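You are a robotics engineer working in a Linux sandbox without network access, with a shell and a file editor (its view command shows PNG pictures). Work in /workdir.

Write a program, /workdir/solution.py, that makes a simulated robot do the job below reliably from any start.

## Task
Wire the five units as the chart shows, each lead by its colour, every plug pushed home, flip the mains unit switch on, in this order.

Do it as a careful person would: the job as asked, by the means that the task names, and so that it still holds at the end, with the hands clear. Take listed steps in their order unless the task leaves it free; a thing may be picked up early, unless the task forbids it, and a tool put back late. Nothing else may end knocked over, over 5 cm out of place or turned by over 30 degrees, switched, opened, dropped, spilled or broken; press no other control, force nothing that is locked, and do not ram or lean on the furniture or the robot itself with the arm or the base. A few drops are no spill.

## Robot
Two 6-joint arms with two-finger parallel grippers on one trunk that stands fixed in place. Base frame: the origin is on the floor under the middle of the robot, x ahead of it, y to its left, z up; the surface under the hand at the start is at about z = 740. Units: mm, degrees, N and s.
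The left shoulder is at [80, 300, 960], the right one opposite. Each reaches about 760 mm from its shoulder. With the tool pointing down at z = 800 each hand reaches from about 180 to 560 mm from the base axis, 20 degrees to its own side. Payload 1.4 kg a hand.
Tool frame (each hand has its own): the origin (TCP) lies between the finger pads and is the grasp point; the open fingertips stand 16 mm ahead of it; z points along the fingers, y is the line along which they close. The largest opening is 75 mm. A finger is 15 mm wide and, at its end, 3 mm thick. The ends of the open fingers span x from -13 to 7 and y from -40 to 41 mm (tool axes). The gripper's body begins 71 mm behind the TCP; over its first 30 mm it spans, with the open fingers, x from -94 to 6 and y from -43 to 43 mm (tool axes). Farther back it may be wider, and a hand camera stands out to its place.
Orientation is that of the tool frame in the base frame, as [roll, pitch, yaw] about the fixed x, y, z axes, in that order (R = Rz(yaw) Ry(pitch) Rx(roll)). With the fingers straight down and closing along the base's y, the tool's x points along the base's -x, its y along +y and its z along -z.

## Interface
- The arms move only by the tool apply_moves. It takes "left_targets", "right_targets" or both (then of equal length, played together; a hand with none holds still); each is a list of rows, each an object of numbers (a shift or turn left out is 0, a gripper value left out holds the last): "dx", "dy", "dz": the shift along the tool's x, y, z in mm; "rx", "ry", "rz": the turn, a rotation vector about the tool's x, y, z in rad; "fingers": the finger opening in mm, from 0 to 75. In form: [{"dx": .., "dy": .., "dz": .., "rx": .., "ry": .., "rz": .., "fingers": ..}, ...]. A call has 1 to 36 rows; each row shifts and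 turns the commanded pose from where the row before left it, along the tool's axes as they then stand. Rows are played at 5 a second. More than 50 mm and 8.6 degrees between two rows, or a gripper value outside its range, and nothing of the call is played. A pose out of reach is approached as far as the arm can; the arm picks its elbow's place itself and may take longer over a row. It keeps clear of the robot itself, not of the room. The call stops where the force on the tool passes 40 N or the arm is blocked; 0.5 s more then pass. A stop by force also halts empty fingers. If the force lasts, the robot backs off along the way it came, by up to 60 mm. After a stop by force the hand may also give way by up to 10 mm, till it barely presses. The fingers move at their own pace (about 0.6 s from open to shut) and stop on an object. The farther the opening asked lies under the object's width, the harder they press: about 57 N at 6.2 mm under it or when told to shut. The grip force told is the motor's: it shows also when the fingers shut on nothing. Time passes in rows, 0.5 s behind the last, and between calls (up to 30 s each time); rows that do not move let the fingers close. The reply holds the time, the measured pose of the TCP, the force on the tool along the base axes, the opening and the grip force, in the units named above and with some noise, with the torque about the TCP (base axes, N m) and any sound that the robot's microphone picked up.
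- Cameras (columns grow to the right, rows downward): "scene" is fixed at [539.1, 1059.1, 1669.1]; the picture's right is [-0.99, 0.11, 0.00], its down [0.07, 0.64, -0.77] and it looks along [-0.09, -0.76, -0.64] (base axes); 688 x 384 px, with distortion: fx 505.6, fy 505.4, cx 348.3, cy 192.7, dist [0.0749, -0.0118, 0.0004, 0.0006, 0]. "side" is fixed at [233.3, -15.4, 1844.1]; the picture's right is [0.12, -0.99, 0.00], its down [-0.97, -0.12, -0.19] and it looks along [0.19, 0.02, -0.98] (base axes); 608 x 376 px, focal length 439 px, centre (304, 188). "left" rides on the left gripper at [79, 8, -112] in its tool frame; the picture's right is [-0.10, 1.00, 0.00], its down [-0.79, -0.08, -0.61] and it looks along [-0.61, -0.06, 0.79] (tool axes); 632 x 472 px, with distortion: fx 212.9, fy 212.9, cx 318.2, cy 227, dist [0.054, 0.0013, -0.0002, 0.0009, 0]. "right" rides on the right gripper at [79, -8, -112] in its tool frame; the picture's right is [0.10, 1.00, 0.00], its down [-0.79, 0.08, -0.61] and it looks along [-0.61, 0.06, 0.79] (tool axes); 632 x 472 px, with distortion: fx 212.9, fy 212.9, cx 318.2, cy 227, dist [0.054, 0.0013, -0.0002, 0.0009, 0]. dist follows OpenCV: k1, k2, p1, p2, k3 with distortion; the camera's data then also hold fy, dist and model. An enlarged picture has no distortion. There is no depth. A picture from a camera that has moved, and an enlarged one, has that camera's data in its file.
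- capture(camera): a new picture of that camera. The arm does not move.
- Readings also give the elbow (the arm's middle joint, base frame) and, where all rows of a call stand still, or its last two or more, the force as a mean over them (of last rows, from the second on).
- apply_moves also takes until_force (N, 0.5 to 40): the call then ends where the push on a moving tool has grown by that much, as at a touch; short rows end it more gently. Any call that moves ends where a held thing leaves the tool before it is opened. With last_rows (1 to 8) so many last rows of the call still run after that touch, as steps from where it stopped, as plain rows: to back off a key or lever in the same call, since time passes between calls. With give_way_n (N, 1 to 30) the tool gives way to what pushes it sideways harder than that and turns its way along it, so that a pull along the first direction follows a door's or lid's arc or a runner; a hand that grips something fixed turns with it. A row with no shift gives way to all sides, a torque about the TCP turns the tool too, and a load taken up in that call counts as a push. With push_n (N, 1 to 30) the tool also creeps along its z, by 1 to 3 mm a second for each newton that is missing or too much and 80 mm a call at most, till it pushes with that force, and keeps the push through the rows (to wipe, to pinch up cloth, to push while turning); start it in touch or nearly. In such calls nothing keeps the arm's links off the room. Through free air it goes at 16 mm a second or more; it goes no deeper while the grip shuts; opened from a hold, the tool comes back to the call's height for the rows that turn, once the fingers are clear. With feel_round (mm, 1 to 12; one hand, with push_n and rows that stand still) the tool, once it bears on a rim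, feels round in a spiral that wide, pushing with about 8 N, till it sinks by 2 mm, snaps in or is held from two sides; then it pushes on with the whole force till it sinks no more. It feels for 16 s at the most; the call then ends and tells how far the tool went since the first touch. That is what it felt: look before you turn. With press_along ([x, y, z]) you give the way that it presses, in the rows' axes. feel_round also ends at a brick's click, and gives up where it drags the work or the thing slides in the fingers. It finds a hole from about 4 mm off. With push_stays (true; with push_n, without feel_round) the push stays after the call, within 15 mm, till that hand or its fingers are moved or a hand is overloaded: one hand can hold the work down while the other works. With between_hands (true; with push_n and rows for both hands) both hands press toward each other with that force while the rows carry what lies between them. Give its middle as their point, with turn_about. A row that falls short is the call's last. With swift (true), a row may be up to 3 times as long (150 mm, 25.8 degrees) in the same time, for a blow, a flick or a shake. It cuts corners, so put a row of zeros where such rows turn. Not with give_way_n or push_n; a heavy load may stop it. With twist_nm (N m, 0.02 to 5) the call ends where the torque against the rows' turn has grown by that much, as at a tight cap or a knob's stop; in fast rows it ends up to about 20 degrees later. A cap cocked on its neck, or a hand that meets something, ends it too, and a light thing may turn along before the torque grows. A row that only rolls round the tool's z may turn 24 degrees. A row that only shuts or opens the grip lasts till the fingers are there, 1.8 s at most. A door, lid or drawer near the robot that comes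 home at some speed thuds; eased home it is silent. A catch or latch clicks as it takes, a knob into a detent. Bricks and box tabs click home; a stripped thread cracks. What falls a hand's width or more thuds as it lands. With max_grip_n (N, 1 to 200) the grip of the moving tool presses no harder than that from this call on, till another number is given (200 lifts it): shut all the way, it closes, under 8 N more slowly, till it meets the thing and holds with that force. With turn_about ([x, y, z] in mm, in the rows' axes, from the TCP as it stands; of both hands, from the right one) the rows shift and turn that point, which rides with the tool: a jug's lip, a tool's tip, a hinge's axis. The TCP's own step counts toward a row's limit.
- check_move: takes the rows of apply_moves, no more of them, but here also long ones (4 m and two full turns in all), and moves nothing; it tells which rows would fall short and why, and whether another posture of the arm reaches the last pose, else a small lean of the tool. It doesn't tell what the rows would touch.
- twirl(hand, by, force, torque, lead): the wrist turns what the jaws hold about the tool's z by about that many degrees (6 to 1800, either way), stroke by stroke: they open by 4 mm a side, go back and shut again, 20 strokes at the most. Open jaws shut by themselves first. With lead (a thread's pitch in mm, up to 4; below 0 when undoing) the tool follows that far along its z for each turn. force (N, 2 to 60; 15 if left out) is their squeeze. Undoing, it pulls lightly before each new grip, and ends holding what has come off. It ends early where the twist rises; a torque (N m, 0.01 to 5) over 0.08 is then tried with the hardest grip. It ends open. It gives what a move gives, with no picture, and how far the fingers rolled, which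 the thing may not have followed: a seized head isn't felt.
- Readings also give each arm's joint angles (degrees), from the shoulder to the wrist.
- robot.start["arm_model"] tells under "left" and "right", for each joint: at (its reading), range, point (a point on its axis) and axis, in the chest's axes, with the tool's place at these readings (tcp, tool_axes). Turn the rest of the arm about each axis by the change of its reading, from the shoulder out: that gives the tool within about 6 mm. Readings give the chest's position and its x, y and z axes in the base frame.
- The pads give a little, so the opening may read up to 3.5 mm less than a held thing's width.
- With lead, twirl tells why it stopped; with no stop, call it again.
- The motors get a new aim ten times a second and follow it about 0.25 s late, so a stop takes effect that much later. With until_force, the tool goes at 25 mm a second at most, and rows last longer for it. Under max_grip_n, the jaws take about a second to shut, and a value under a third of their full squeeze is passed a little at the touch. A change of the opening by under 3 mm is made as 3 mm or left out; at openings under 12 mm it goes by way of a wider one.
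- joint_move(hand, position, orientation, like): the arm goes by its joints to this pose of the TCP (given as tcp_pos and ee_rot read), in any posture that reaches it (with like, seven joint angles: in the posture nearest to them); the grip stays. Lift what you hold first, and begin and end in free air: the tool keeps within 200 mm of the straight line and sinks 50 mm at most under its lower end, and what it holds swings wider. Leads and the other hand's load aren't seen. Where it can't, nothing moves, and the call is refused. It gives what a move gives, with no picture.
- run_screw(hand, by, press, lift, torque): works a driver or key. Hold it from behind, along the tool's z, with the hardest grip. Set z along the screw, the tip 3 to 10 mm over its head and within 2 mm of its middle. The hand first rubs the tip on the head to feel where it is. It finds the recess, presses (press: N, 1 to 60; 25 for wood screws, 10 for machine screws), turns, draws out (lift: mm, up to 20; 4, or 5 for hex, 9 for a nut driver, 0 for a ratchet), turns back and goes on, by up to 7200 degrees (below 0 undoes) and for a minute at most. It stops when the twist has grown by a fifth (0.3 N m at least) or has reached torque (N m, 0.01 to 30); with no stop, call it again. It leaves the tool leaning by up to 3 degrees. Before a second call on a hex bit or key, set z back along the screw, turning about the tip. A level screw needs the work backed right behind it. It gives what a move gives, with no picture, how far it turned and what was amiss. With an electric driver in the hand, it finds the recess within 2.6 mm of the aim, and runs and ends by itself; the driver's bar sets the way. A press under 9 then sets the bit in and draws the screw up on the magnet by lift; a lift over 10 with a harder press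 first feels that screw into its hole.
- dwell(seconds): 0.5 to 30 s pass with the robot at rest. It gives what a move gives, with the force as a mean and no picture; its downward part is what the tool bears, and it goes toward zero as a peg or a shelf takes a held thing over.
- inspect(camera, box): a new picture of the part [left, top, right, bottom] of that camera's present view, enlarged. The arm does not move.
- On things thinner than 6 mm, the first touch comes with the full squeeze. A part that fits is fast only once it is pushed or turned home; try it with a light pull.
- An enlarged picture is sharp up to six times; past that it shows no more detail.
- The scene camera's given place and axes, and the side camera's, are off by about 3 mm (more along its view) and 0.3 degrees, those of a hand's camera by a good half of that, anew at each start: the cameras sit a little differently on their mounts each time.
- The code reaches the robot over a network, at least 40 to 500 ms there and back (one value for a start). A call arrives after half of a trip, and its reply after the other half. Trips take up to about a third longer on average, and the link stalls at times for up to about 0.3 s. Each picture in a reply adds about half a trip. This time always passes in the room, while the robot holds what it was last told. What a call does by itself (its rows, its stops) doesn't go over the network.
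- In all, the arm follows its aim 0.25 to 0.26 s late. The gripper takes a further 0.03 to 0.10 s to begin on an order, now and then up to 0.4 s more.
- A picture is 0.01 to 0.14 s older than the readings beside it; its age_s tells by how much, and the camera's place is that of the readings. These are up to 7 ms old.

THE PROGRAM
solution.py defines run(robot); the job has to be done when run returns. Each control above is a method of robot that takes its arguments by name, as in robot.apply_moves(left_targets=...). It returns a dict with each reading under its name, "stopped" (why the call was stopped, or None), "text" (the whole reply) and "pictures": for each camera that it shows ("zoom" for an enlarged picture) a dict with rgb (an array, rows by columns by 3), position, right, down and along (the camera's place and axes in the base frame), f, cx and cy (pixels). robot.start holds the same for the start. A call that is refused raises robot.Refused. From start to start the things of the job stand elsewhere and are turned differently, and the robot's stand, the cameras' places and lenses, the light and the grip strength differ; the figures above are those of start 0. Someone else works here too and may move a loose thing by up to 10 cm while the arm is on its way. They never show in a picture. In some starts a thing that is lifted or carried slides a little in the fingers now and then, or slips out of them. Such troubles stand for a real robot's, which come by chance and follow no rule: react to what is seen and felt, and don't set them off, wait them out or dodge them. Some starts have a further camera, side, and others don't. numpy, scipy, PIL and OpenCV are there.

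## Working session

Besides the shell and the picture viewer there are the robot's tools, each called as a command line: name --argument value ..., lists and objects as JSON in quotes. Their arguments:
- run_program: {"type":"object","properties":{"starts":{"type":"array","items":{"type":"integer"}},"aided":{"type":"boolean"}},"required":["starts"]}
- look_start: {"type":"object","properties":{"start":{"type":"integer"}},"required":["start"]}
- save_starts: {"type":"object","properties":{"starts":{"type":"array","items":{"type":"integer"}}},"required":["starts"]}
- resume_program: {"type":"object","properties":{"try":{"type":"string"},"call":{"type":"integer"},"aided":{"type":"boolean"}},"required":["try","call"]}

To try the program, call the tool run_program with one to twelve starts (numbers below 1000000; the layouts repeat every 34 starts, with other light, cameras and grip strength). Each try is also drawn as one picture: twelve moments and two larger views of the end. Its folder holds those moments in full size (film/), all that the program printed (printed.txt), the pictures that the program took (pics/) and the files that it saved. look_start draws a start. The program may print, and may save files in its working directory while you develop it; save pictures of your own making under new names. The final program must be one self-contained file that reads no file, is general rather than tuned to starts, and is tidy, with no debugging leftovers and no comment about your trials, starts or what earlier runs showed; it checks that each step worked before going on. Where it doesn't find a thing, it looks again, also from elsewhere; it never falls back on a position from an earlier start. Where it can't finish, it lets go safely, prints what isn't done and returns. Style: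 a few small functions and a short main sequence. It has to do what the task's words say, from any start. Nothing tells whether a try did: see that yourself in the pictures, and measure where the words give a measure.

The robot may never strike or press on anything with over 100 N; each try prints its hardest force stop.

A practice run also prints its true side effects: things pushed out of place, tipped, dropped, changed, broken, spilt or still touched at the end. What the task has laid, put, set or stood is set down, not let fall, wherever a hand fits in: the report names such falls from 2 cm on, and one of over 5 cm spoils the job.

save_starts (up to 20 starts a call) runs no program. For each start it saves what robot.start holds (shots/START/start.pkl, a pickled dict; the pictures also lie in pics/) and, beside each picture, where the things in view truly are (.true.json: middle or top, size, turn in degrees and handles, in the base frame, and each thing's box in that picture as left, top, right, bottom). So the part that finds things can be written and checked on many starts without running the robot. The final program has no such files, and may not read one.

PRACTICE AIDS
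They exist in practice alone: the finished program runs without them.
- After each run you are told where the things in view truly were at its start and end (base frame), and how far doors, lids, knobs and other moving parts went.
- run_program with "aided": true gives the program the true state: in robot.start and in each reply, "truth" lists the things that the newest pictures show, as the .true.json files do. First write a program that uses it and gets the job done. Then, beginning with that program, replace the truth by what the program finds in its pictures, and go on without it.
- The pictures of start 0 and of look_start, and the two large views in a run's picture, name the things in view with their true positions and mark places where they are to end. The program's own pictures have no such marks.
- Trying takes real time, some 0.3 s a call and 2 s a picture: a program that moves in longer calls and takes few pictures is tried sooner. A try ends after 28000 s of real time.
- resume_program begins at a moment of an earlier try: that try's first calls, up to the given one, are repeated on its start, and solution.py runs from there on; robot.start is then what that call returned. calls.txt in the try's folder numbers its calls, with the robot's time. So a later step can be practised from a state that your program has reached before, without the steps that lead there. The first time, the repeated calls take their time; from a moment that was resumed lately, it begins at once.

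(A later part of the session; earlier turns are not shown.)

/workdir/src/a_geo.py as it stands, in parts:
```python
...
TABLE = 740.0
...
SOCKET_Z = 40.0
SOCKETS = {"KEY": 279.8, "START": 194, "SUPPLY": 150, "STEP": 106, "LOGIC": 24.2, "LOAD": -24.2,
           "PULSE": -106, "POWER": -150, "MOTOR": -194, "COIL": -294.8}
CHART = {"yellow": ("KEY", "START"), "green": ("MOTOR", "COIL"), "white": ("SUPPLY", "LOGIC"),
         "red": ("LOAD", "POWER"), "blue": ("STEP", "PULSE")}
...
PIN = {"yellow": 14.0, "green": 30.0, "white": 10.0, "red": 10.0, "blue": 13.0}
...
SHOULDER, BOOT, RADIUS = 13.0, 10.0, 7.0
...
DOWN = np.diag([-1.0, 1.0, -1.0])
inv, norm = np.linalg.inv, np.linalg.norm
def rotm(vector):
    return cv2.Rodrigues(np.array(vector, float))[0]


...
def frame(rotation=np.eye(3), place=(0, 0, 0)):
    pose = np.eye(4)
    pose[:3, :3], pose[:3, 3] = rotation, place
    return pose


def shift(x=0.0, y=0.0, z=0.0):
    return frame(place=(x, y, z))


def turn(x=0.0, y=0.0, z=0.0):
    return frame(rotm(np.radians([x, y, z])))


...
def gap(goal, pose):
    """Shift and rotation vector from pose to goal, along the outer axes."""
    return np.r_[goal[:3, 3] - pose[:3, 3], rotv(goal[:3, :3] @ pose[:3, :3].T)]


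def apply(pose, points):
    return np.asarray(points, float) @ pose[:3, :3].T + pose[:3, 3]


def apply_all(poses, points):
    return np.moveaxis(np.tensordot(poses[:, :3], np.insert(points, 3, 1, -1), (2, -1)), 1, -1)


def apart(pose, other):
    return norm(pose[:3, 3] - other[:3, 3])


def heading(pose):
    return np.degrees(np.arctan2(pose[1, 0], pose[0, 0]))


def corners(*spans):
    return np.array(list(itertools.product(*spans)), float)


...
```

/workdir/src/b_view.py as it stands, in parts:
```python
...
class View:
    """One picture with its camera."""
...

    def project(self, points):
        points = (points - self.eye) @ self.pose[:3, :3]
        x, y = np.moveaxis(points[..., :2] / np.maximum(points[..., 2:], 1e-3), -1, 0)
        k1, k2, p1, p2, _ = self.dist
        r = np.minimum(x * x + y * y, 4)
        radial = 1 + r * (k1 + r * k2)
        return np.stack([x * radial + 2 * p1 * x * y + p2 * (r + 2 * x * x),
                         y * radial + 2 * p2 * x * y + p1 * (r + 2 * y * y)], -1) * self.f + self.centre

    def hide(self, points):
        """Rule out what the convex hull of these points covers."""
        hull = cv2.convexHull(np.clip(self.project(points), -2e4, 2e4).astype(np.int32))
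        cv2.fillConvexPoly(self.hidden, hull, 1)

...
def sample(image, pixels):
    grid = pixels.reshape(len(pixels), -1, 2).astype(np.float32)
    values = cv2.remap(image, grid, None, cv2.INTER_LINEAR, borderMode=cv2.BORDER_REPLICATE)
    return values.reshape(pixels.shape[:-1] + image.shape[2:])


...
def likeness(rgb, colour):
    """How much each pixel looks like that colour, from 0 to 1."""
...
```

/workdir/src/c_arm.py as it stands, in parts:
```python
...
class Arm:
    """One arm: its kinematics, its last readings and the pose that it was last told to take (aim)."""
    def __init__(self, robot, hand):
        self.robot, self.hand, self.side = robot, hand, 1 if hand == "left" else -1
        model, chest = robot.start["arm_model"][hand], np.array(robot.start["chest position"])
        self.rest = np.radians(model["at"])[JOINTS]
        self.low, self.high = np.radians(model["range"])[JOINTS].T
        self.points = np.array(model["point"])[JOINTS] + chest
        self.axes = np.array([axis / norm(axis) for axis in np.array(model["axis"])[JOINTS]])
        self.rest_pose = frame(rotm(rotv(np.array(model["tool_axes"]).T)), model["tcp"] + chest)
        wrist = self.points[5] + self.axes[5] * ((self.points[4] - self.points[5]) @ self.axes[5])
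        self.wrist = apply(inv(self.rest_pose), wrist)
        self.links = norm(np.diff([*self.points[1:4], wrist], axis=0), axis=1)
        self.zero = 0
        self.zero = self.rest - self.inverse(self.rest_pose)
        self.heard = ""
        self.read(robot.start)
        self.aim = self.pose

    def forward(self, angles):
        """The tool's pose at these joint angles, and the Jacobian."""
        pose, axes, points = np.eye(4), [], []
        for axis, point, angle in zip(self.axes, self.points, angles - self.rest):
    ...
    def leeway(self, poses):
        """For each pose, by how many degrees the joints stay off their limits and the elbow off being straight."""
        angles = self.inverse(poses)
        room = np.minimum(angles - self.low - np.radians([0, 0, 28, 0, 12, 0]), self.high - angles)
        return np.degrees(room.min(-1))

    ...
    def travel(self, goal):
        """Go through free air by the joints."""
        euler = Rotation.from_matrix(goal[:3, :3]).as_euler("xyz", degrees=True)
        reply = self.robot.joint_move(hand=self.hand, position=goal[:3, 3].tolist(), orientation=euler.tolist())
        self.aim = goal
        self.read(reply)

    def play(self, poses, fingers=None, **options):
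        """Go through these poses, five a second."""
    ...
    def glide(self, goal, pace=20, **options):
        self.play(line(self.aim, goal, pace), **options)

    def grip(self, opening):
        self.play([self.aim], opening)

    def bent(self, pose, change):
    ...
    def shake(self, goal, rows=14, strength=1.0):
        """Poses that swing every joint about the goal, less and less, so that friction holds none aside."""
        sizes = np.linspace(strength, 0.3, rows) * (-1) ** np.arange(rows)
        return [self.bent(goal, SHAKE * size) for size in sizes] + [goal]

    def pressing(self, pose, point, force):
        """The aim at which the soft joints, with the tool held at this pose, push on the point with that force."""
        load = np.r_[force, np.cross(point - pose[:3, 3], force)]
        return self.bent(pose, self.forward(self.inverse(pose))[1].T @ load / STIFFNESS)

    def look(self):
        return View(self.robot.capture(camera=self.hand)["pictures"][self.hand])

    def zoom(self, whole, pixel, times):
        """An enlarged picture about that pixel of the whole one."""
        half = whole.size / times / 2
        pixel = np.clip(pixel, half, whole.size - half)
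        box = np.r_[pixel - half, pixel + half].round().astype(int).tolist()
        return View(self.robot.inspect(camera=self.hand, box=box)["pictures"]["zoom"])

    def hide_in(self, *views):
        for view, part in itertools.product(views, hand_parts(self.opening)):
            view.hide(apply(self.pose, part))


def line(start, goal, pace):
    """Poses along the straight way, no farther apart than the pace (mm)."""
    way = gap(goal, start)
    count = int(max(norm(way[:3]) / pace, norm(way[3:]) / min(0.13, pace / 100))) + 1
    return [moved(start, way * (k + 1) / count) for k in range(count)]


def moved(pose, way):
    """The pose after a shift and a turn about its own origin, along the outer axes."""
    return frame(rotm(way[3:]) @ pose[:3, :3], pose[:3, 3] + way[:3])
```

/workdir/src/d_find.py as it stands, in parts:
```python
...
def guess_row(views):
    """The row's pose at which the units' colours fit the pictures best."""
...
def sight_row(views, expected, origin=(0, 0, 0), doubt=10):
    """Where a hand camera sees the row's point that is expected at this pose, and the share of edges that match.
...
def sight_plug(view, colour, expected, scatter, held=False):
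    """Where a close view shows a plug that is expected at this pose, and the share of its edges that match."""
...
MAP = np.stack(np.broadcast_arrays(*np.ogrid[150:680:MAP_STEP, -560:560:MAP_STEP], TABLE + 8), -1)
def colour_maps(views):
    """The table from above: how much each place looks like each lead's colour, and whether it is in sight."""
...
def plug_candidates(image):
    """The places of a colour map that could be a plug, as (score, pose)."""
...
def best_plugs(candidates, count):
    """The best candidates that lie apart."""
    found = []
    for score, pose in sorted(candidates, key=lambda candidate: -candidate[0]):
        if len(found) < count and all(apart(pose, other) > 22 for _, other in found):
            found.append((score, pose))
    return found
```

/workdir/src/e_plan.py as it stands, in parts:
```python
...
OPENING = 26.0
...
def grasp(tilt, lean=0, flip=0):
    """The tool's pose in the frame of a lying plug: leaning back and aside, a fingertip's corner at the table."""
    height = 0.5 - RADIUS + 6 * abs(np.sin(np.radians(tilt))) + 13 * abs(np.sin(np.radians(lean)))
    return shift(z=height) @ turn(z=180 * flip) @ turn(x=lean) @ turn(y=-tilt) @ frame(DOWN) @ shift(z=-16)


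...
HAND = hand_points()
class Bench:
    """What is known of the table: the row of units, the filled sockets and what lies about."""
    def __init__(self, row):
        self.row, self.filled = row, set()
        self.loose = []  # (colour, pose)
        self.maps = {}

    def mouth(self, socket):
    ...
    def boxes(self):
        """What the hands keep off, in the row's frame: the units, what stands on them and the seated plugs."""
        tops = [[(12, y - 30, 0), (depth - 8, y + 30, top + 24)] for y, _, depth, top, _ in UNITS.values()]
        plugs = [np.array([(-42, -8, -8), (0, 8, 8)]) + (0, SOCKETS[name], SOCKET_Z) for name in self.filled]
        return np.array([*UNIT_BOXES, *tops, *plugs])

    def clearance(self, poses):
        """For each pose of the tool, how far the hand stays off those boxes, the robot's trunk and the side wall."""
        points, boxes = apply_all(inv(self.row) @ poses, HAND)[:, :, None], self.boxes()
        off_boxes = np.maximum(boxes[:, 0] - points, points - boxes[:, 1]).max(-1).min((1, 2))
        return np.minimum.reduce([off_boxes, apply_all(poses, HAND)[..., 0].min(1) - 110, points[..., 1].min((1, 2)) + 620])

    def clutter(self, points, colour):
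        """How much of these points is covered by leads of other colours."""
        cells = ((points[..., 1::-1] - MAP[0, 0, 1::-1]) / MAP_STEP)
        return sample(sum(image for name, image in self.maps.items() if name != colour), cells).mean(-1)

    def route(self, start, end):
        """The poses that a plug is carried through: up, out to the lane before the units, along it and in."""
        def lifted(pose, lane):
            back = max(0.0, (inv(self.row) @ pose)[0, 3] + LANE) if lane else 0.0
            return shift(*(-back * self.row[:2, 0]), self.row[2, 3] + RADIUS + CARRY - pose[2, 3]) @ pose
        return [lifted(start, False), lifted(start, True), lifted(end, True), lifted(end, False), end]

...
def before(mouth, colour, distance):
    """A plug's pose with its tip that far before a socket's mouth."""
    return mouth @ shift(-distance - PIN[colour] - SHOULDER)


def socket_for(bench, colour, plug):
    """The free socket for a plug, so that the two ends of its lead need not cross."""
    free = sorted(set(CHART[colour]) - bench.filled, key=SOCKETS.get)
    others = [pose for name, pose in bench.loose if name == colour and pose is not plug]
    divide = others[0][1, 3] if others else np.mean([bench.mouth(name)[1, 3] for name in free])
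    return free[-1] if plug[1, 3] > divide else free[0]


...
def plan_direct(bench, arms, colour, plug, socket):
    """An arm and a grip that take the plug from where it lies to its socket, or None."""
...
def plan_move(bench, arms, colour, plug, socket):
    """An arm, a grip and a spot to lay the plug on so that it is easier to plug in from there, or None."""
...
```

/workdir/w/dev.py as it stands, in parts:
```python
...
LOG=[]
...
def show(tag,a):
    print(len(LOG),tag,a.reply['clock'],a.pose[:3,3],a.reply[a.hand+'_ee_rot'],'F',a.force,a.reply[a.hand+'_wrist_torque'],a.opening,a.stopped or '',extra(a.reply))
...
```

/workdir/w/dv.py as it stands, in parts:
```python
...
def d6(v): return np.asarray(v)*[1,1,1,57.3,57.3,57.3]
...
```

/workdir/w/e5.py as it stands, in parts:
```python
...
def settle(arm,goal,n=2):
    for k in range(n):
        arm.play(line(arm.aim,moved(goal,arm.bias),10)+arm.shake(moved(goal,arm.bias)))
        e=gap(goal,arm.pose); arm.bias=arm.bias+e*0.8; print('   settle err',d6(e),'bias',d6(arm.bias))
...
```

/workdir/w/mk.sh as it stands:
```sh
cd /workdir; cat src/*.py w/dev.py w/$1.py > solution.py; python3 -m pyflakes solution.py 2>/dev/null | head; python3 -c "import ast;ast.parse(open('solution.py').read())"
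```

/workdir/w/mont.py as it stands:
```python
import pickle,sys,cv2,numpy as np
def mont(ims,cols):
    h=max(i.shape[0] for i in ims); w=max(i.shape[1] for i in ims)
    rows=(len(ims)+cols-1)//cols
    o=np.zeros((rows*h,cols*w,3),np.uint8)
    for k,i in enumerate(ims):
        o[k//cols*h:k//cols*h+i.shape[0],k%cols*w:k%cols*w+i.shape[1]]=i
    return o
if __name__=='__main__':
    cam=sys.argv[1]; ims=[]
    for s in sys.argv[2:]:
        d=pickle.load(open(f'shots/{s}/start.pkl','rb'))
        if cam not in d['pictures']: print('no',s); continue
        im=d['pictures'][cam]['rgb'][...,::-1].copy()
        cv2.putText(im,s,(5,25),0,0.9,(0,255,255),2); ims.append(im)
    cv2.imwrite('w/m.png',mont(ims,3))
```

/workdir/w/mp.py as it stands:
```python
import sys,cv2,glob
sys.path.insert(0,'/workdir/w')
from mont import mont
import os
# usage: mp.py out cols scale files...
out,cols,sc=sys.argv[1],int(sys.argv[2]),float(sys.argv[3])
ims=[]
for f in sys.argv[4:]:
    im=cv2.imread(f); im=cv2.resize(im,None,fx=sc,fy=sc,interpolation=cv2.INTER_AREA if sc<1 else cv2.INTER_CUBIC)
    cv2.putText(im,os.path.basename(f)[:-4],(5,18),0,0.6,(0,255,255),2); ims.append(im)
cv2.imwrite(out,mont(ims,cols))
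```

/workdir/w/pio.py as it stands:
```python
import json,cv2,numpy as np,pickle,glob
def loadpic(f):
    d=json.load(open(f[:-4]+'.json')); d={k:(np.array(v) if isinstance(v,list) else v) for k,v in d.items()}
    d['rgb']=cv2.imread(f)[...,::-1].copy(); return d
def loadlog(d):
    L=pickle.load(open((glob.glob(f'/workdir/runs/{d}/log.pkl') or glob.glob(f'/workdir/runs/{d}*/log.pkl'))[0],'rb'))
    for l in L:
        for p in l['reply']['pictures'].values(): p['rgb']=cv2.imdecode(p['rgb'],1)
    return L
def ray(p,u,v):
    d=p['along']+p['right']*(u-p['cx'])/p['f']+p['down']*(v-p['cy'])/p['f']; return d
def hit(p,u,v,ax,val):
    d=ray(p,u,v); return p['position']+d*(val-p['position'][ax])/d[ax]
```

run_program --starts '[0]' --aided true

```text
start 0: the program crashed; ended at 0 s after 1 calls; force stops 0; side effects: none; picture: runs/013_start0/film.png
truly, at the start (base frame, mm): yellow lead middle [439.0, 217.0, 744.0]; yellow plug middle [424.0, 330.0, 747.0], turned 8.0 degrees; yellow plug middle [454.0, 105.0, 747.0], turned -172.0 degrees; green lead middle [457.0, -172.0, 744.0]; green plug middle [455.0, -41.0, 747.0], turned 1.0 degrees; green plug middle [459.0, -303.0, 747.0], turned -179.0 degrees; white lead middle [425.0, 263.0, 743.0]; white plug middle [434.0, 397.0, 747.0], turned -4.0 degrees; white plug middle [416.0, 128.0, 747.0], turned 176.0 degrees; red lead middle [356.0, -87.0, 743.0]; red plug middle [412.0, 35.0, 747.0], turned -25.0 degrees; red plug middle [299.0, -210.0, 747.0], turned 155.0 degrees; blue lead middle [267.0, 116.0, 743.0]; blue plug middle [243.0, 293.0, 747.0], turned 8.0 degrees; blue plug middle [290.0, -60.0, 747.0], turned -172.0 degrees; mains unit switch middle [573.0, 49.0, 828.0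], slid to 0.0 (shut 0.0, open 18.0)
truly, at the end (base frame, mm): yellow lead middle [439.0, 217.0, 744.0]; yellow plug middle [424.0, 330.0, 747.0], turned 8.0 degrees; yellow plug middle [454.0, 105.0, 747.0], turned -172.0 degrees; green lead middle [457.0, -172.0, 744.0]; green plug middle [455.0, -41.0, 747.0], turned 1.0 degrees; green plug middle [459.0, -303.0, 747.0], turned -179.0 degrees; white lead middle [425.0, 263.0, 743.0]; white plug middle [434.0, 397.0, 747.0], turned -4.0 degrees; white plug middle [416.0, 128.0, 747.0], turned 176.0 degrees; red lead middle [356.0, -87.0, 743.0]; red plug middle [412.0, 35.0, 747.0], turned -25.0 degrees; red plug middle [299.0, -210.0, 747.0], turned 155.0 degrees; blue lead middle [267.0, 116.0, 743.0]; blue plug middle [243.0, 293.0, 747.0], turned 8.0 degrees; blue plug middle [290.0, -60.0, 747.0], turned -172.0 degrees; mains unit switch middle [573.0, 49.0, 828.0], slid to 0.0 (shut 0.0, open 18.0)
truly, parts that move: mains unit switch slides from 0 (shut) to 18 (open) mm: 0 at the start, 0 to 0 on the way, 0 at the end
{'name': 'mains unit switch', 'centre': [573.0, 49.0, 828.0], 'handles': [[573.0, 49.0, 830.0]], 'moves': 'slides', 'axis': [0.0, -1.0, 0.0], 'now': 0.0, 'shut_open': [0.0, 18.0]}
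real 0
Traceback (most recent call last):
  File "solution.py", line 755, in run
    try: main(robot)
         ~~~~^^^^^^^
  File "solution.py", line 761, in main
    arm.travel(shift(*c)@shift(z=up+60)@turn(y=-tilt)@frame(DOWN)); arm.glide(shift(*c)@shift(z=up)@turn(y=-tilt)@frame(DOWN),fingers=30); show('at',arm)
    ~~~~~~~~~~^^^^^^^^^^^^^^^^^^^^^^^^^^^^^^^^^^^^^^^^^^^^^^^^^^^^
  File "solution.py", line 414, in travel
    reply = self.robot.joint_move(hand=self.hand, position=goal[:3, 3].tolist(), orientation=euler.tolist())
  File "solution.py", line 741, in f
    r=getattr(s.r,n)(**k); c=dict(r)
Refused: it found no way there; nothing moved
```

```bash
cd /workdir && cat > w/t.py <<'EOF'
from dv import *
class R: pass
R.start=pickle.load(open('shots/0/start.pkl','rb'))
arms=[Arm(R,'left'),Arm(R,'right')]
print(np.degrees(arms[0].low),np.degrees(arms[0].high),arms[0].links,arms[0].wrist,arms[0].points)
for x in(573,523):
  for y in(49,-1,-51):
    arm=arms[0] if y>0 else arms[1]
    for yaw in(0,-20*arm.side):
      print(x,y,arm.hand,yaw,[(tilt,[int(arm.leeway(shift(x,y,832+dz)@turn(z=yaw)@turn(y=-tilt)@frame(DOWN)@shift(z=-16))) for dz in(0,30,60,100)]) for tilt in(10,25,40,50,60)])
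EOF
python3 w/t.py
```

```text
[-148.  -88.    2.  -88.    2. -118.] [173. 118. 175.  88. 178. 118.] [263.99 252.31  74.01] [ -43.93    0.07 -166.27] [[  60.   300.   919.2]
 [  80.   299.9  960.1]
 [ 197.7  299.1 1196.4]
 [ 440.1  297.6 1126.4]
 [ 480.1  297.4 1052.7]
 [ 440.9  298.1 1017.1]]
573 49 left 0 [(10, [-16, -16, -16, -16]), (25, [7, -3, -16, -16]), (40, [44, 41, 36, 28]), (50, [59, 56, 53, 47]), (60, [59, 59, 59, 59])]
573 49 left -20 [(10, [-16, -16, -16, -16]), (25, [14, 5, -16, -16]), (40, [50, 47, 42, 35]), (50, [65, 63, 60, 54]), (60, [62, 68, 71, 69])]
573 -1 right 0 [(10, [-16, -16, -16, -16]), (25, [-16, -16, -16, -16]), (40, [31, 27, 21, 9]), (50, [48, 45, 42, 35]), (60, [55, 55, 55, 52])]
573 -1 right 20 [(10, [-16, -16, -16, -16]), (25, [-16, -16, -16, -16]), (40, [40, 36, 31, 22]), (50, [56, 54, 51, 45]), (60, [66, 67, 65, 61])]
573 -51 right 0 [(10, [-16, -16, -16, -16]), (25, [8, -2, -16, -16]), (40, [44, 41, 37, 28]), (50, [59, 57, 54, 48]), (60, [59, 59, 59, 59])]
573 -51 right 20 [(10, [-16, -16, -16, -16]), (25, [14, 6, -10, -16]), (40, [50, 47, 43, 35]), (50, [65, 63, 60, 55]), (60, [62, 67, 71, 69])]
523 49 left 0 [(10, [-16, -16, -16, -16]), (25, [35, 31, 25, 12]), (40, [60, 57, 53, 46]), (50, [61, 61, 61, 61]), (60, [56, 56, 56, 56])]
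523 49 left -20 [(10, [-16, -16, -16, -16]), (25, [39, 35, 29, 18]), (40, [65, 62, 59, 52]), (50, [65, 68, 71, 68]), (60, [55, 56, 59, 63])]
523 -1 right 0 [(10, [-16, -16, -16, -16]), (25, [20, 13, 3, -16]), (40, [49, 45, 41, 33]), (50, [58, 58, 56, 50]), (60, [52, 52, 52, 52])]
523 -1 right 20 [(10, [-16, -16, -16, -16]), (25, [26, 21, 13, -9]), (40, [56, 53, 49, 42]), (50, [70, 68, 65, 60]), (60, [61, 64, 66, 70])]
523 -51 right 0 [(10, [-16, -16, -16, -16]), (25, [36, 31, 25, 13]), (40, [60, 57, 53, 46]), (50, [61, 61, 61, 61]), (60, [56, 56, 56, 56])]
523 -51 right 20 [(10, [-16, -16, -16, -16]), (25, [40, 35, 30, 19]), (40, [66, 63, 59, 53]), (50, [65, 67, 70, 68]), (60, [55, 56, 58, 62])]
```

```bash
cd /workdir && cat > w/e9.py <<'EOF'
def main(robot):
    sw=[t for t in robot.start['truth'] if 'switch' in t['name']][0]
    arm=Arm(robot,'left'); c=np.array(sw['centre'])
    for tilt,up in((40,70),(40,35)):
        arm.travel(shift(*c)@shift(z=up+40)@turn(y=-tilt)@frame(DOWN)); arm.glide(shift(*c)@shift(z=up)@turn(y=-tilt)@frame(DOWN),fingers=30); show('at',arm)
        w=arm.look(); arm.zoom(w,w.project(c),4); arm.glide(shift(z=40)@arm.aim)
    arm.travel(shift(*c)@shift(-30,70,70)@turn(z=-60)@turn(y=-30)@frame(DOWN)); w=arm.look(); arm.zoom(w,w.project(c),5)
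    print([ (l['call'],list(l['reply']['pictures'])) for l in LOG])
EOF
sh w/mk.sh e9
```

```text
(no output)
```

run_program --starts '[0]' --aided true

```text
start 0: the program ran to its end; ended at 9 s after 13 calls; force stops 0; side effects: none; picture: runs/014_start0/film.png
truly, at the start (base frame, mm): yellow lead middle [439.0, 217.0, 744.0]; yellow plug middle [424.0, 330.0, 747.0], turned 8.0 degrees; yellow plug middle [454.0, 105.0, 747.0], turned -172.0 degrees; green lead middle [457.0, -172.0, 744.0]; green plug middle [455.0, -41.0, 747.0], turned 1.0 degrees; green plug middle [459.0, -303.0, 747.0], turned -179.0 degrees; white lead middle [425.0, 263.0, 743.0]; white plug middle [434.0, 397.0, 747.0], turned -4.0 degrees; white plug middle [416.0, 128.0, 747.0], turned 176.0 degrees; red lead middle [356.0, -87.0, 743.0]; red plug middle [412.0, 35.0, 747.0], turned -25.0 degrees; red plug middle [299.0, -210.0, 747.0], turned 155.0 degrees; blue lead middle [267.0, 116.0, 743.0]; blue plug middle [243.0, 293.0, 747.0], turned 8.0 degrees; blue plug middle [290.0, -60.0, 747.0], turned -172.0 degrees; mains unit switch middle [573.0, 49.0, 828.0], slid to 0.0 (shut 0.0, open 18.0)
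truly, at the end (base frame, mm): yellow lead middle [439.0, 217.0, 744.0]; yellow plug middle [424.0, 330.0, 747.0], turned 8.0 degrees; yellow plug middle [454.0, 105.0, 747.0], turned -172.0 degrees; green lead middle [457.0, -172.0, 744.0]; green plug middle [455.0, -41.0, 747.0], turned 1.0 degrees; green plug middle [459.0, -303.0, 747.0], turned -179.0 degrees; white lead middle [425.0, 263.0, 743.0]; white plug middle [434.0, 397.0, 747.0], turned -4.0 degrees; white plug middle [416.0, 128.0, 747.0], turned 176.0 degrees; red lead middle [356.0, -87.0, 743.0]; red plug middle [412.0, 35.0, 747.0], turned -25.0 degrees; red plug middle [299.0, -210.0, 747.0], turned 155.0 degrees; blue lead middle [267.0, 116.0, 743.0]; blue plug middle [243.0, 293.0, 747.0], turned 8.0 degrees; blue plug middle [290.0, -60.0, 747.0], turned -172.0 degrees; mains unit switch middle [573.0, 49.0, 828.0], slid to 0.0 (shut 0.0, open 18.0)
truly, parts that move: mains unit switch slides from 0 (shut) to 18 (open) mm: 0 at the start, 0 to 0 on the way, 0 at the end
2 at 2.5 [570.8  45.  909. ] [-179.2, 40.7, 179.7] F [ 3.9 -2.7  1.7] [0.03, 0.05, -0.05] 30.2  
7 at 6.2 [572.4  44.1 873.5] [-179.2, 40.6, 179.7] F [ 0.4 -0.4  1.2] [0.02, 0.11, -0.02] 30.2  
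[('joint_move', []), ('apply_moves', []), ('capture', ['left']), ('inspect', ['zoom']), ('apply_moves', []), ('joint_move', []), ('apply_moves', []), ('capture', ['left']), ('inspect', ['zoom']), ('apply_moves', []), ('joint_move', []), ('capture', ['left']), ('inspect', ['zoom'])]
real 9
```

```bash
cd /workdir && ls runs/014_start0/pics/*.png && python3 w/mp.py w/m.png 3 1 $(ls runs/014_start0/pics/*.png | tail -6)
```

```text
runs/014_start0/pics/000_left.png
runs/014_start0/pics/000_right.png
runs/014_start0/pics/000_scene.png
runs/014_start0/pics/000_side.png
runs/014_start0/pics/003_left.png
runs/014_start0/pics/004_zoom.png
runs/014_start0/pics/009_left.png
runs/014_start0/pics/010_zoom.png
runs/014_start0/pics/013_left.png
runs/014_start0/pics/014_zoom.png
```

View /workdir/w/m.png

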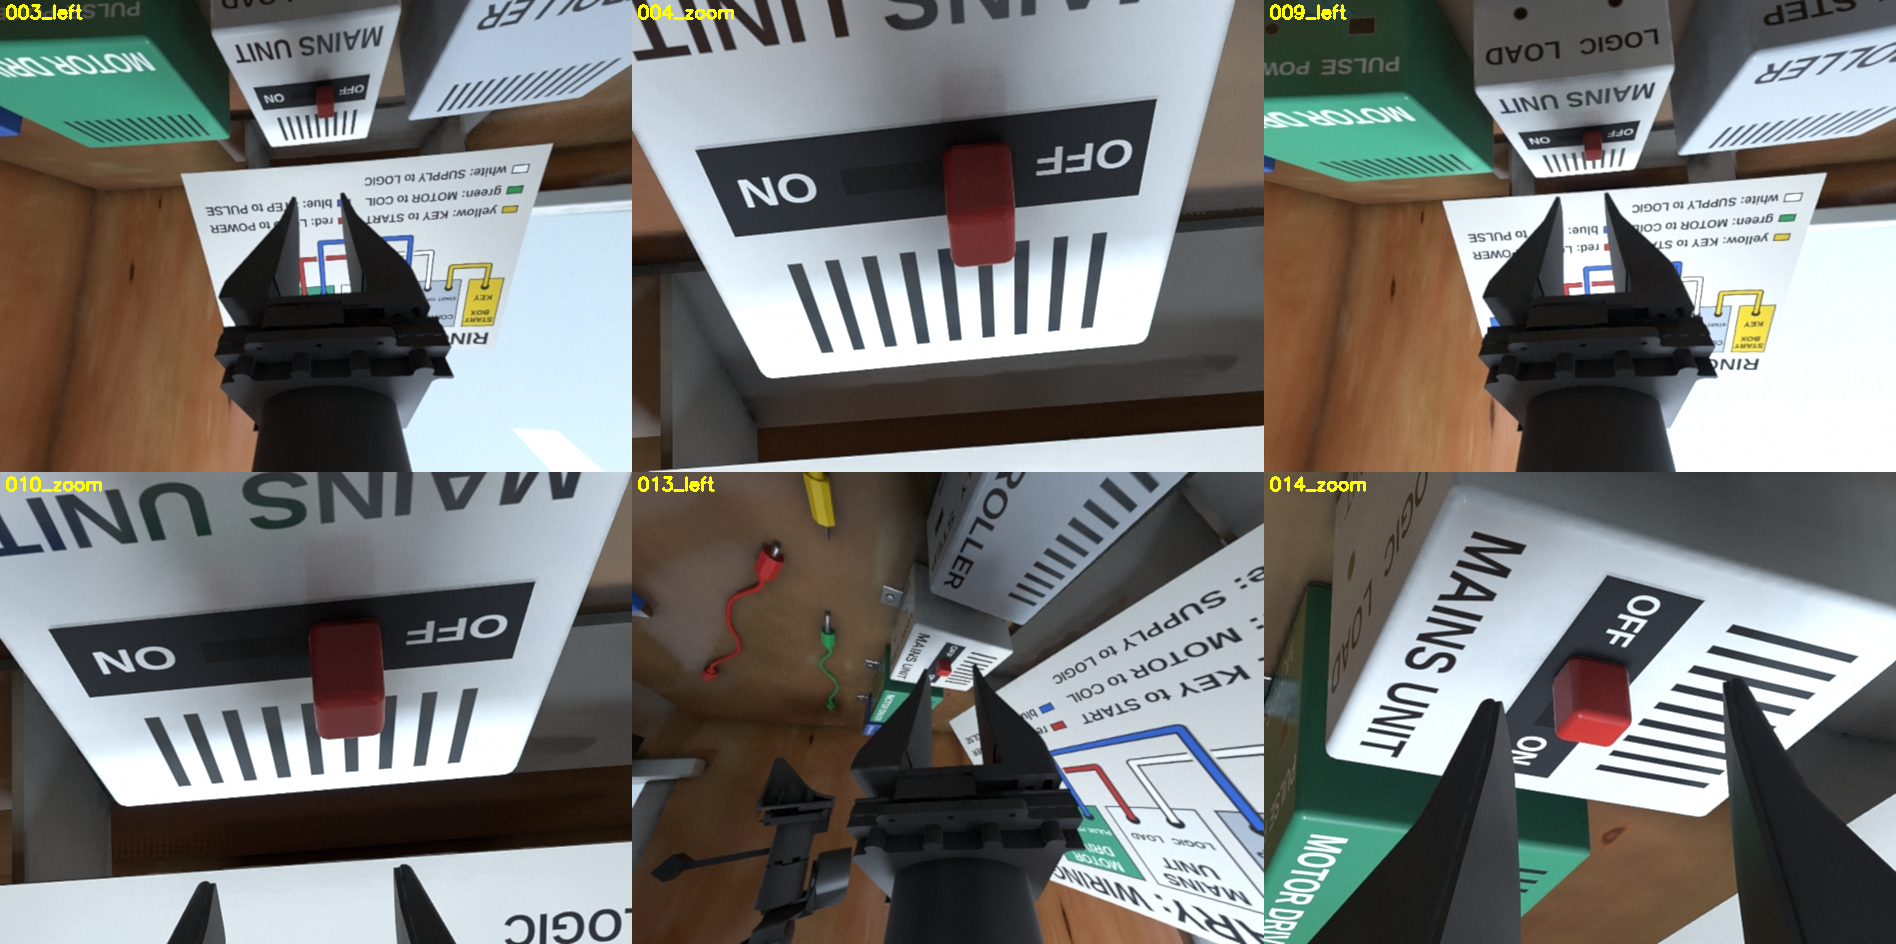

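```bash
cd /workdir && python3 - <<'EOF'
import re
def sub(f,a,b):
    s=open(f).read(); assert s.count(a)==1,(f,a,s.count(a)); open(f,'w').write(s.replace(a,b))
sub('src/b_view.py','''    def project(self, points):''','''    def move(self, by):
        self.pose = by @ self.pose
        self.eye = self.pose[:3, 3]

    def project(self, points):''')
sub('src/c_arm.py','''        return View(self.robot.capture(camera=self.hand)["pictures"][self.hand])

    def zoom(self, whole, pixel, times):
        """An enlarged picture about that pixel of the whole one."""
        half = whole.size / times / 2
        pixel = np.clip(pixel, half, whole.size - half)
''','''        return View(self.robot.capture(camera=self.hand)["pictures"][self.hand])

    def zoom(self, point, times):
        """An enlarged picture about that point."""
        half = self.camera.size / times / 2
        pixel = np.clip(self.camera.project(apply(inv(self.pose), point)), half, self.camera.size - half)
''')
sub('src/c_arm.py','''        self.aim = self.pose

    def forward''','''        self.aim = self.pose
        self.camera = View(robot.start["pictures"][hand])  # in the tool's frame
        self.camera.move(inv(self.pose))

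    def forward''')
sub('src/c_arm.py','''    def grip(self, opening):
        self.play([self.aim], opening)
''','''    def settle(self, goal, **options):
        self.play(line(self.aim, goal, 15) + self.shake(goal), **options)

    def grip(self, opening):
        self.play([self.aim], opening)
''')
sub('src/e_plan.py','''    height = 0.5 - RADIUS + 6 * abs(np.sin(np.radians(tilt))) + 13 * abs(np.sin(np.radians(lean)))
    return shift(z=height)''','''    height = 0.5 - RADIUS + 6 * abs(np.sin(np.radians(tilt))) + 13 * abs(np.sin(np.radians(lean)))
    return shift(-1.5, 0, height)''')
sub('src/e_plan.py','''the robot's trunk and the side wall."""''','''the trunk, the side wall and the chart."""''')
sub('src/e_plan.py','''        return np.minimum.reduce([off_boxes, apply_all(poses, HAND)[..., 0].min(1) - 110, points[..., 1].min((1, 2)) + 620])''',
'''        off_walls = np.minimum(points[..., 1] + 620, 125 - points[..., 0]).min((1, 2))
        return np.minimum.reduce([off_boxes, off_walls, apply_all(poses, HAND)[..., 0].min(1) - 110])''')
sub('src/e_plan.py','''        self.maps = {}
''','''        self.blanks = []  # (colour, pose) where a close look showed no plug
        self.maps = {}

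    def free(self, colour):
        return sorted(set(CHART[colour]) - self.filled, key=SOCKETS.get)
''')
sub('src/e_plan.py','''    free = sorted(set(CHART[colour]) - bench.filled, key=SOCKETS.get)
''','''    free = bench.free(colour)
''')
EOF
cat > src/f_job.py <<'EOF'


# ---------------------------------------------------------------- looking over the table

# Places of a hand: x, y (to its own side), z, and how far it leans back.
LOOKOUTS = [(260, 210, 1017, 12), (330, 120, 980, 5), (250, 390, 1000, 8), (370, 260, 950, 0)]
PARK = (280, 390, 990, 10)


class Trouble(Exception):
    """A step did not work out."""


def station(arm, x, y, z, tilt):
    return shift(x, y * arm.side, z) @ turn(y=-tilt) @ frame(DOWN)


def look_over(arm, lookout):
    """The whole picture from a lookout, and its middle enlarged."""
    arm.travel(station(arm, *lookout))
    if arm.opening > 3:
        arm.grip(0)
    views = [arm.look(), arm.zoom(apply(arm.pose, (0, 0, 280)), 2)]
    arm.hide_in(*views)
    return views


def find_row(arms):
    """The row's pose, from where each hand's camera finds itself against the row."""
    for lookout in LOOKOUTS:
        sights = [look_over(arm, lookout) for arm in arms]
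        guess = guess_row([views[0] for views in sights])
        fits = [sight_row(views, guess, doubt=20) for views in sights]
        note("row", [round(share, 2) for _, share in fits])
        if min(share for _, share in fits) > 0.8:
            read = np.array([arm.pose[:2, 3] @ (1, 1j) for arm in arms])
            seen = np.array([(inv(row) @ arm.pose)[:2, 3] @ (1, 1j) for arm, (row, _) in zip(arms, fits)])
            yaw = np.angle((read[0] - read[1]) / (seen[0] - seen[1]))
            origin = read.mean() - seen.mean() * np.exp(1j * yaw)
            note("row", origin, np.degrees(yaw))
            return shift(origin.real, origin.imag, TABLE) @ turn(z=np.degrees(yaw))
    raise Trouble("the units were not found")


def survey(bench, arms, lookout):
    """Note where the leads and their loose plugs lie now."""
    found, bench.maps = {colour: [] for colour in CHART}, dict.fromkeys(CHART, 0)
    for arm in arms:
        tag(arm, "survey")
        views = look_over(arm, lookout)
        row, share = sight_row(views, bench.row)
        for view in views:
            view.move(bench.row @ inv(row) if share > 0.7 else np.eye(4))
            for box in bench.boxes():
                view.hide(apply(bench.row, corners(*box.T)))
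        for colour, image in colour_maps(views)[0].items():
            image = image * (MAP[..., 1] * arm.side > -110)
            bench.maps[colour] = np.maximum(bench.maps[colour], image)
            if bench.free(colour):
                found[colour] += [(score, pose) for score, pose in plug_candidates(image) if pose[1, 3] * arm.side > -70
                                  and all(name != colour or apart(pose, blank) > 15 for name, blank in bench.blanks)]
    bench.loose = [(colour, pose) for colour in CHART
                   for score, pose in best_plugs(found[colour], len(bench.free(colour))) if score > 1.05]
    note_survey(bench, arms, found)


# ---------------------------------------------------------------- handling a plug

def holds(arm):
    return 11.3 < arm.opening < 15.5


def make_room(arms, arm, poses):
    """Take the other arm aside if this one is to come near the middle."""
    if min(apply(pose, point)[1] * arm.side for pose in poses for point in (arm.wrist, (0, 0, 0))) < 90:
        other = arms[arm is arms[0]]
        other.travel(station(other, *PARK))


def hover(arm, colour, plug, grip):
    """Bring the open hand over a plug. Gives the plug's pose as the hand's camera sees it, or None."""
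    tag(arm, "hover", colour, plug, grip)
    arm.travel(shift(z=110) @ plug @ grip)
    arm.settle(shift(z=36) @ plug @ grip, fingers=OPENING)
    expected = shift(z=-5) @ plug
    seen, share = sight_plug(arm.zoom(expected[:3, 3], 4), colour, expected, (10, 10, 5, 3, 3, 8))
    note("hover", round(share, 2), d6(gap(seen, plug)))
    return shift(*seen[:3, 3]) @ turn(z=heading(seen)) if share > 0.6 else None


def take(arm, goal):
    """Come down round a plug and grip it."""
    tag(arm, "take")
    over = shift(z=22) @ goal
    arm.play(line(arm.aim, over, 10) + arm.shake(over, 8) + line(over, shift(z=-11) @ goal, 4))
    miss = gap(arm.pose, goal)
    arm.grip(0)
    note("take", d6(miss), arm.opening)
    if not holds(arm):
        raise Trouble("the fingers did not close on the plug")


def carry(arm, stops):
    """Carry the plug through these poses of the tool."""
    tag(arm, "carry")
    stops = [arm.aim, *stops]
    arm.play([pose for a, b in zip(stops, stops[1:]) for pose in line(a, b, 14)])
    if arm.stopped or not holds(arm):
        raise Trouble("the plug was lost or held back on its way")


def let_go(arm, back=0):
    """Open the fingers and rise."""
    arm.grip(OPENING)
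    arm.glide(shift(-back, 0, 50) @ arm.aim, 12)
    arm.glide(shift(-back, 0, 55) @ arm.aim, 30)


def set_down(arm, goal):
    tag(arm, "set down")
    arm.glide(shift(z=-14) @ goal, 6)
    let_go(arm)


def sight_fit(bench, arm, colour, socket, mouth, held):
    """Look at the socket and at the plug in the hand. Gives the socket's mouth as seen, the plug in the tool's frame
    and the tool's pose at which the plug's tip just enters."""
    tag(arm, "fit", colour, socket, mouth, held)
    whole, near = arm.look(), arm.zoom(apply(arm.pose @ held, (15, 0, 0)), 4)
    plug, plug_share = sight_plug(near, colour, arm.pose @ held, (4, 1.5, 2.5, 2, 5, 2), held=True)
    arm.hide_in(whole, near)
    for view in (whole, near):
        view.hide(apply(plug, corners((-40, SHOULDER), (-8, 8), (-8, 8))))
        view.hide(apply(plug, corners((0, SHOULDER + PIN[colour]), (-4, 4), (-4, 4))))
    mouth, share = sight_row([whole, near], mouth, (0, SOCKETS[socket], SOCKET_Z), doubt=5)
    note_fit(bench, arm, colour, socket, mouth, held, plug, plug_share, share)
    if min(share, plug_share) < 0.5:
        raise Trouble("the plug or its socket was not seen")
    held = inv(arm.pose) @ plug
    way = gap(before(mouth, colour, 0) @ inv(held), arm.pose)
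    way[:3] = bench.row[:3, :3] @ mouth[:3, :3].T @ way[:3]
    return mouth, held, moved(arm.pose, way)


def press(arm, start, axis, point, forces):
    """Push with these forces in turn on a point of the tool that runs along the axis from the start pose.

    Gives how far it has got."""
    base = shift(*axis * ((arm.pose - start)[:3, 3] @ axis)) @ start
    aims = [arm.aim] + [arm.pressing(base, apply(base, point), axis * force) for force in forces]
    arm.play([pose for a, b in zip(aims, aims[1:]) for pose in line(a, b, 45)])
    return (arm.pose - start)[:3, 3] @ axis


PUSHES = [(5, 5, 5), (10, 10, 10), (15, 15, 15), (21, 21, 21, 15), (27, 27, 27, 15), (33, 33, 33, 15)]


def push_home(arm, colour, entry, axis, tip):
    """Wiggle the pin into its socket and push ever harder. Gives whether it snapped home."""
    tag(arm, "push")
    arm.heard = ""
    arm.play([pose for depth in (-3, 1, 5) for pose in arm.shake(shift(*axis * depth) @ entry, 8, 0.9)])
    trace = [(0, round((arm.pose - entry)[:3, 3] @ axis, 1))]
    for forces in PUSHES:
        depth = press(arm, entry, axis, tip, forces) - 0.25 * forces[-1]
        trace.append((forces[0], round(depth, 1), *(["STOP"] if arm.stopped else [])))
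        if "snap" in arm.heard or not holds(arm) or (forces[0] >= 15 and depth < 1.5):
            break
    note("push", colour, trace, arm.heard, arm.opening, d6(gap(arm.pose, entry)))
    arm.glide(shift(*axis * (PIN[colour] + 1 if "snap" in arm.heard else depth)) @ entry, 45)
    return "snap" in arm.heard


def plug_in(bench, arm, colour, socket, grip):
    """Line the held plug up with its socket by sight and push it home."""
    mouth, held, axis = shift(z=-5) @ bench.mouth(socket), inv(grip), bench.row[:3, 0]
    entry = before(mouth, colour, 0) @ grip
    for distance in (25, 12, 12):
        for off in (distance, 6):
            arm.settle(shift(*-axis * off) @ entry)
            if not holds(arm):
                raise Trouble("the plug slipped out of the fingers")
            mouth, held, entry = sight_fit(bench, arm, colour, socket, mouth, held)
        if push_home(arm, colour, entry, axis, apply(held, (SHOULDER + PIN[colour], 0, 0))):
            sight_fit(bench, arm, colour, socket, mouth, held)
            bench.filled.add(socket)
            return let_go(arm, 20)
        sight_fit(bench, arm, colour, socket, mouth, held)
    raise Trouble("the plug did not go in")


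def recover(bench, arm):
    """Lay down what the hand holds, clear of the units, and rise."""
    tag(arm, "recover")
    if arm.opening > 2 and arm.reply[arm.hand + "_grip_force"] > 5:
        tips = apply(arm.pose, (0, 0, 16))
        back = np.clip(apply(inv(bench.row), tips)[0] + 90, 0, 90) if tips[2] > TABLE + 15 else 0
        arm.glide(shift(-back) @ arm.aim, 8)
        arm.glide(shift(z=TABLE - 12 - tips[2]) @ arm.aim, 6)
    let_go(arm, 10)


def next_step(bench, arms):
    """The plug to handle next, those near the units and free of other leads first, and how: (colour, plug, socket,
    arm, grip, spot). With a spot, the plug is only laid there."""
    steps = []
    for colour, plug in bench.loose:
        socket = socket_for(bench, colour, plug)
        distance = -(inv(bench.row) @ plug)[0, 3]
        cost = distance - 100 * (distance < 75) + 1500 * bench.clutter(apply(plug, FINGERPRINT)[None], colour)[0]
        direct = plan_direct(bench, arms, colour, plug, socket)
        steps.append((cost + 60 * (direct is None), colour, plug, socket, direct))
    for _, colour, plug, socket, direct in sorted(steps, key=lambda step: step[0]):
        plan = (*direct, None) if direct else plan_move(bench, arms, colour, plug, socket)
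        if plan:
            return colour, plug, socket, *plan
    return None


FINGERPRINT = corners(np.arange(-12.0, 13, 3), np.arange(-15, 16, 3), [0])


def handle(bench, arms, colour, plug, socket, arm, grip, spot):
    """Take a plug and put it into its socket or on the spot."""
    end = before(bench.mouth(socket), colour, 25) if spot is None else spot
    note("==", colour, plug[:2, 3], round(heading(plug)), socket, arm.hand, d6(gap(grip @ inv(frame(DOWN)), np.eye(4)))[3:],
         "" if spot is None else (spot[:2, 3], round(heading(spot))))
    make_room(arms, arm, [plug @ grip, end @ grip])
    seen = hover(arm, colour, plug, grip)
    if seen is None:
        bench.blanks.append((colour, plug))
        raise Trouble("the plug is not where it was seen")
    take(arm, seen @ grip)
    carry(arm, [pose @ grip for pose in bench.route(seen, end)[:-1]])
    if spot is None:
        plug_in(bench, arm, colour, socket, grip)
    else:
        set_down(arm, spot @ grip)


def wire(bench, arms):
    """Handle plug after plug, with a new look over the table before each."""
    misses = 0
    for _ in range(LIMIT):
        if len(bench.filled) == len(SOCKETS) or misses > 2 * len(LOOKOUTS):
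            break
        survey(bench, arms, LOOKOUTS[misses % len(LOOKOUTS)])
        step = next_step(bench, arms)
        if step is None:
            misses += 1
            bench.blanks.clear()
            continue
        misses = 0
        try:
            handle(bench, arms, *step)
        except Trouble as trouble:
            print(f"{step[0]} lead: {trouble}")
            recover(bench, step[3])
    if len(bench.filled) < len(SOCKETS):
        raise Trouble("no plug in " + ", ".join(sorted(set(SOCKETS) - bench.filled)))


LIMIT = 26

# ---------------------------------------------------------------- the switch

KNOB, THROW = (45.0, 0.0, 87.0), 9.0  # the middle of the knob's way in the row's frame; on is to the right


def sight_knob(bench, arm):
    """Look at the switch. Gives the middle of its way as the hand's camera sees it, and where along it the knob is."""
    tag(arm, "knob")
    middle = bench.row @ shift(*KNOB)
    arm.settle(shift(-45, 0, 35) @ middle @ grasp(42), fingers=40)
    views = [arm.look(), arm.zoom(middle[:3, 3], 3)]
    arm.hide_in(*views)
    seen, share = sight_row(views, middle, KNOB)
    across = np.arange(-24.0, 25)
    points = apply(seen, corners([-7], across, (-3, 0, 3)))
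    red = sample(likeness(views[1].rgb, "red"), views[1].project(points)[None]).reshape(-1, 3).mean(1)
    note("knob", round(share, 2), red.sum(), red @ across / (red.sum() + 1e-6), d6(gap(seen, middle)))
    if share < 0.6 or red.sum() < 5:
        raise Trouble("the switch was not seen")
    way = bench.row[:3, :3] @ seen[:3, :3].T @ (seen - arm.pose)[:3, 3]
    return frame(bench.row[:3, :3], arm.pose[:3, 3] + way), red @ across / red.sum()


def switch_on(bench, arms):
    """Grip the knob and push it over, ever harder, till it is seen at the end of its way."""
    middle, axis, grip = bench.row @ shift(*KNOB), -bench.row[:3, 1], grasp(42)
    arm = arms[int(middle[1, 3] < 0)]
    make_room(arms, arm, [middle @ grip])
    arm.travel(shift(-45, 0, 70) @ middle @ grip)
    for _ in range(4):
        middle, place = sight_knob(bench, arm)
        if place < 2 - THROW:
            return
        start = middle @ shift(y=place) @ grip
        over = shift(z=25) @ start
        arm.play(line(arm.aim, over, 15) + arm.shake(over, 8) + line(over, shift(z=-6) @ start, 4))
        arm.grip(0)
        note("knob grip", d6(gap(arm.pose, start)), arm.opening)
        start, gone, arm.heard = arm.pose, 0, ""
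        for forces in PUSHES if 7 < arm.opening < 16 else ():
            gone = press(arm, start, axis, (0, 0, 9), forces) - 0.25 * forces[-1]
            note("  ", forces[0], gone, arm.heard, arm.stopped)
            if gone > place + THROW:
                break
        arm.glide(shift(*axis * (place + THROW + 1)) @ start, 45)
        arm.grip(40)
        arm.glide(shift(z=40) @ arm.aim, 12)
    raise Trouble("the switch is not on")


def main(robot):
    arms = [Arm(robot, "left"), Arm(robot, "right")]
    try:
        bench = Bench(find_row(arms))
        wire(bench, arms)
        switch_on(bench, arms)
        print("All plugs are home and the switch is on.")
    except Trouble as trouble:
        print(f"Not done: {trouble}.")
    for arm in arms:
        arm.travel(station(arm, *PARK))
EOF
cat > w/ej.py <<'EOF'


def clock():
    return next((l['reply']['clock'] for l in LOG[::-1] if 'clock' in l['reply']),0)
def note(*a):
    print(len(LOG),'t%.0f'%clock(),*[str(x).replace('np.float64','').replace('np.float32','') for x in a],flush=True)
def tag(arm,*a): arm.robot.tag=a
def true_plugs(things):
    out=[]
    for t in things:
        if t['name'].endswith(' plug'):
            c=t['name'].split()[0]; P=frame(rotm([0,0,np.radians(t['yaw']+90)]),t['centre'])@shift(t['size'][2]/2-PIN[c]-13); out.append((c,P,t))
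    return out
def note_survey(bench,arms,found):
    T=[p for l in LOG[-8:] for p in true_plugs(l['reply'].get('truth',[]) or []) if l['tag'][:1]==('survey',)]
    s=''
    for c in CHART:
        for k,(score,P) in enumerate(best_plugs(found[c],len(bench.free(c))+1)):
            s+=' %s%s(%.0f,%.0f|%.0f %.2f'%('' if k<len(bench.free(c)) else '~',c[0],*P[:2,3],heading(P),score)
            m=[Q for n,Q,t in T if n==c]
            if m and k<len(bench.free(c)):
                Q=min(m,key=lambda Q:apart(P,Q)); e=d6(gap(P,Q))
                if norm(e[:2])>10 or abs(e[5])>15 or abs(e[2])>3: s+=' !%.0f,%.0f,%.0f|%.0f'%(*e[:3],e[5])
            s+=')'
    note('survey',s)
def note_fit(bench,arm,colour,socket,mouth,held,plug,ps,share):
    T=[t for c,P,t in true_plugs(LOG[-1]['reply'].get('truth',[]) or []) if c==colour and t['centre'][2]>760]
    T=sorted(T,key=lambda t:abs(t['centre'][1]-bench.mouth(socket)[1,3]))[:1]
    note('fit',round(ps,2),round(share,2),'tip',d6(gap(inv(mouth)@plug@shift(13+PIN[colour]),np.eye(4))).round(1),'dheld',d6(gap(inv(held)@inv(arm.pose)@plug,np.eye(4))).round(1),[(t['centre'],t['yaw'],t['tilt']) for t in T])
EOF
sh w/mk.sh ej; python3 - <<'EOF'
import sys; sys.path.insert(0,'/workdir/w')
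from dv import *
class R: pass
R.start=pickle.load(open('/workdir/shots/0/start.pkl','rb'))
arms=[Arm(R,'left'),Arm(R,'right')]
for a in arms:
    print([a.leeway(station(a,*l)) for l in LOOKOUTS+[PARK]], a.camera.project(np.array([0,0,280.])))
EOF
```

```text
[np.float64(12.920094002401777), np.float64(13.986229121763905), np.float64(13.386049738803447), np.float64(16.270695768410388), np.float64(18.289893134370107)] [317.51 119.58]
[np.float64(12.925280324607357), np.float64(13.979963851415992), np.float64(13.39187822504889), np.float64(16.26944778520344), np.float64(18.296423473538244)] [317.96 120.29]
```

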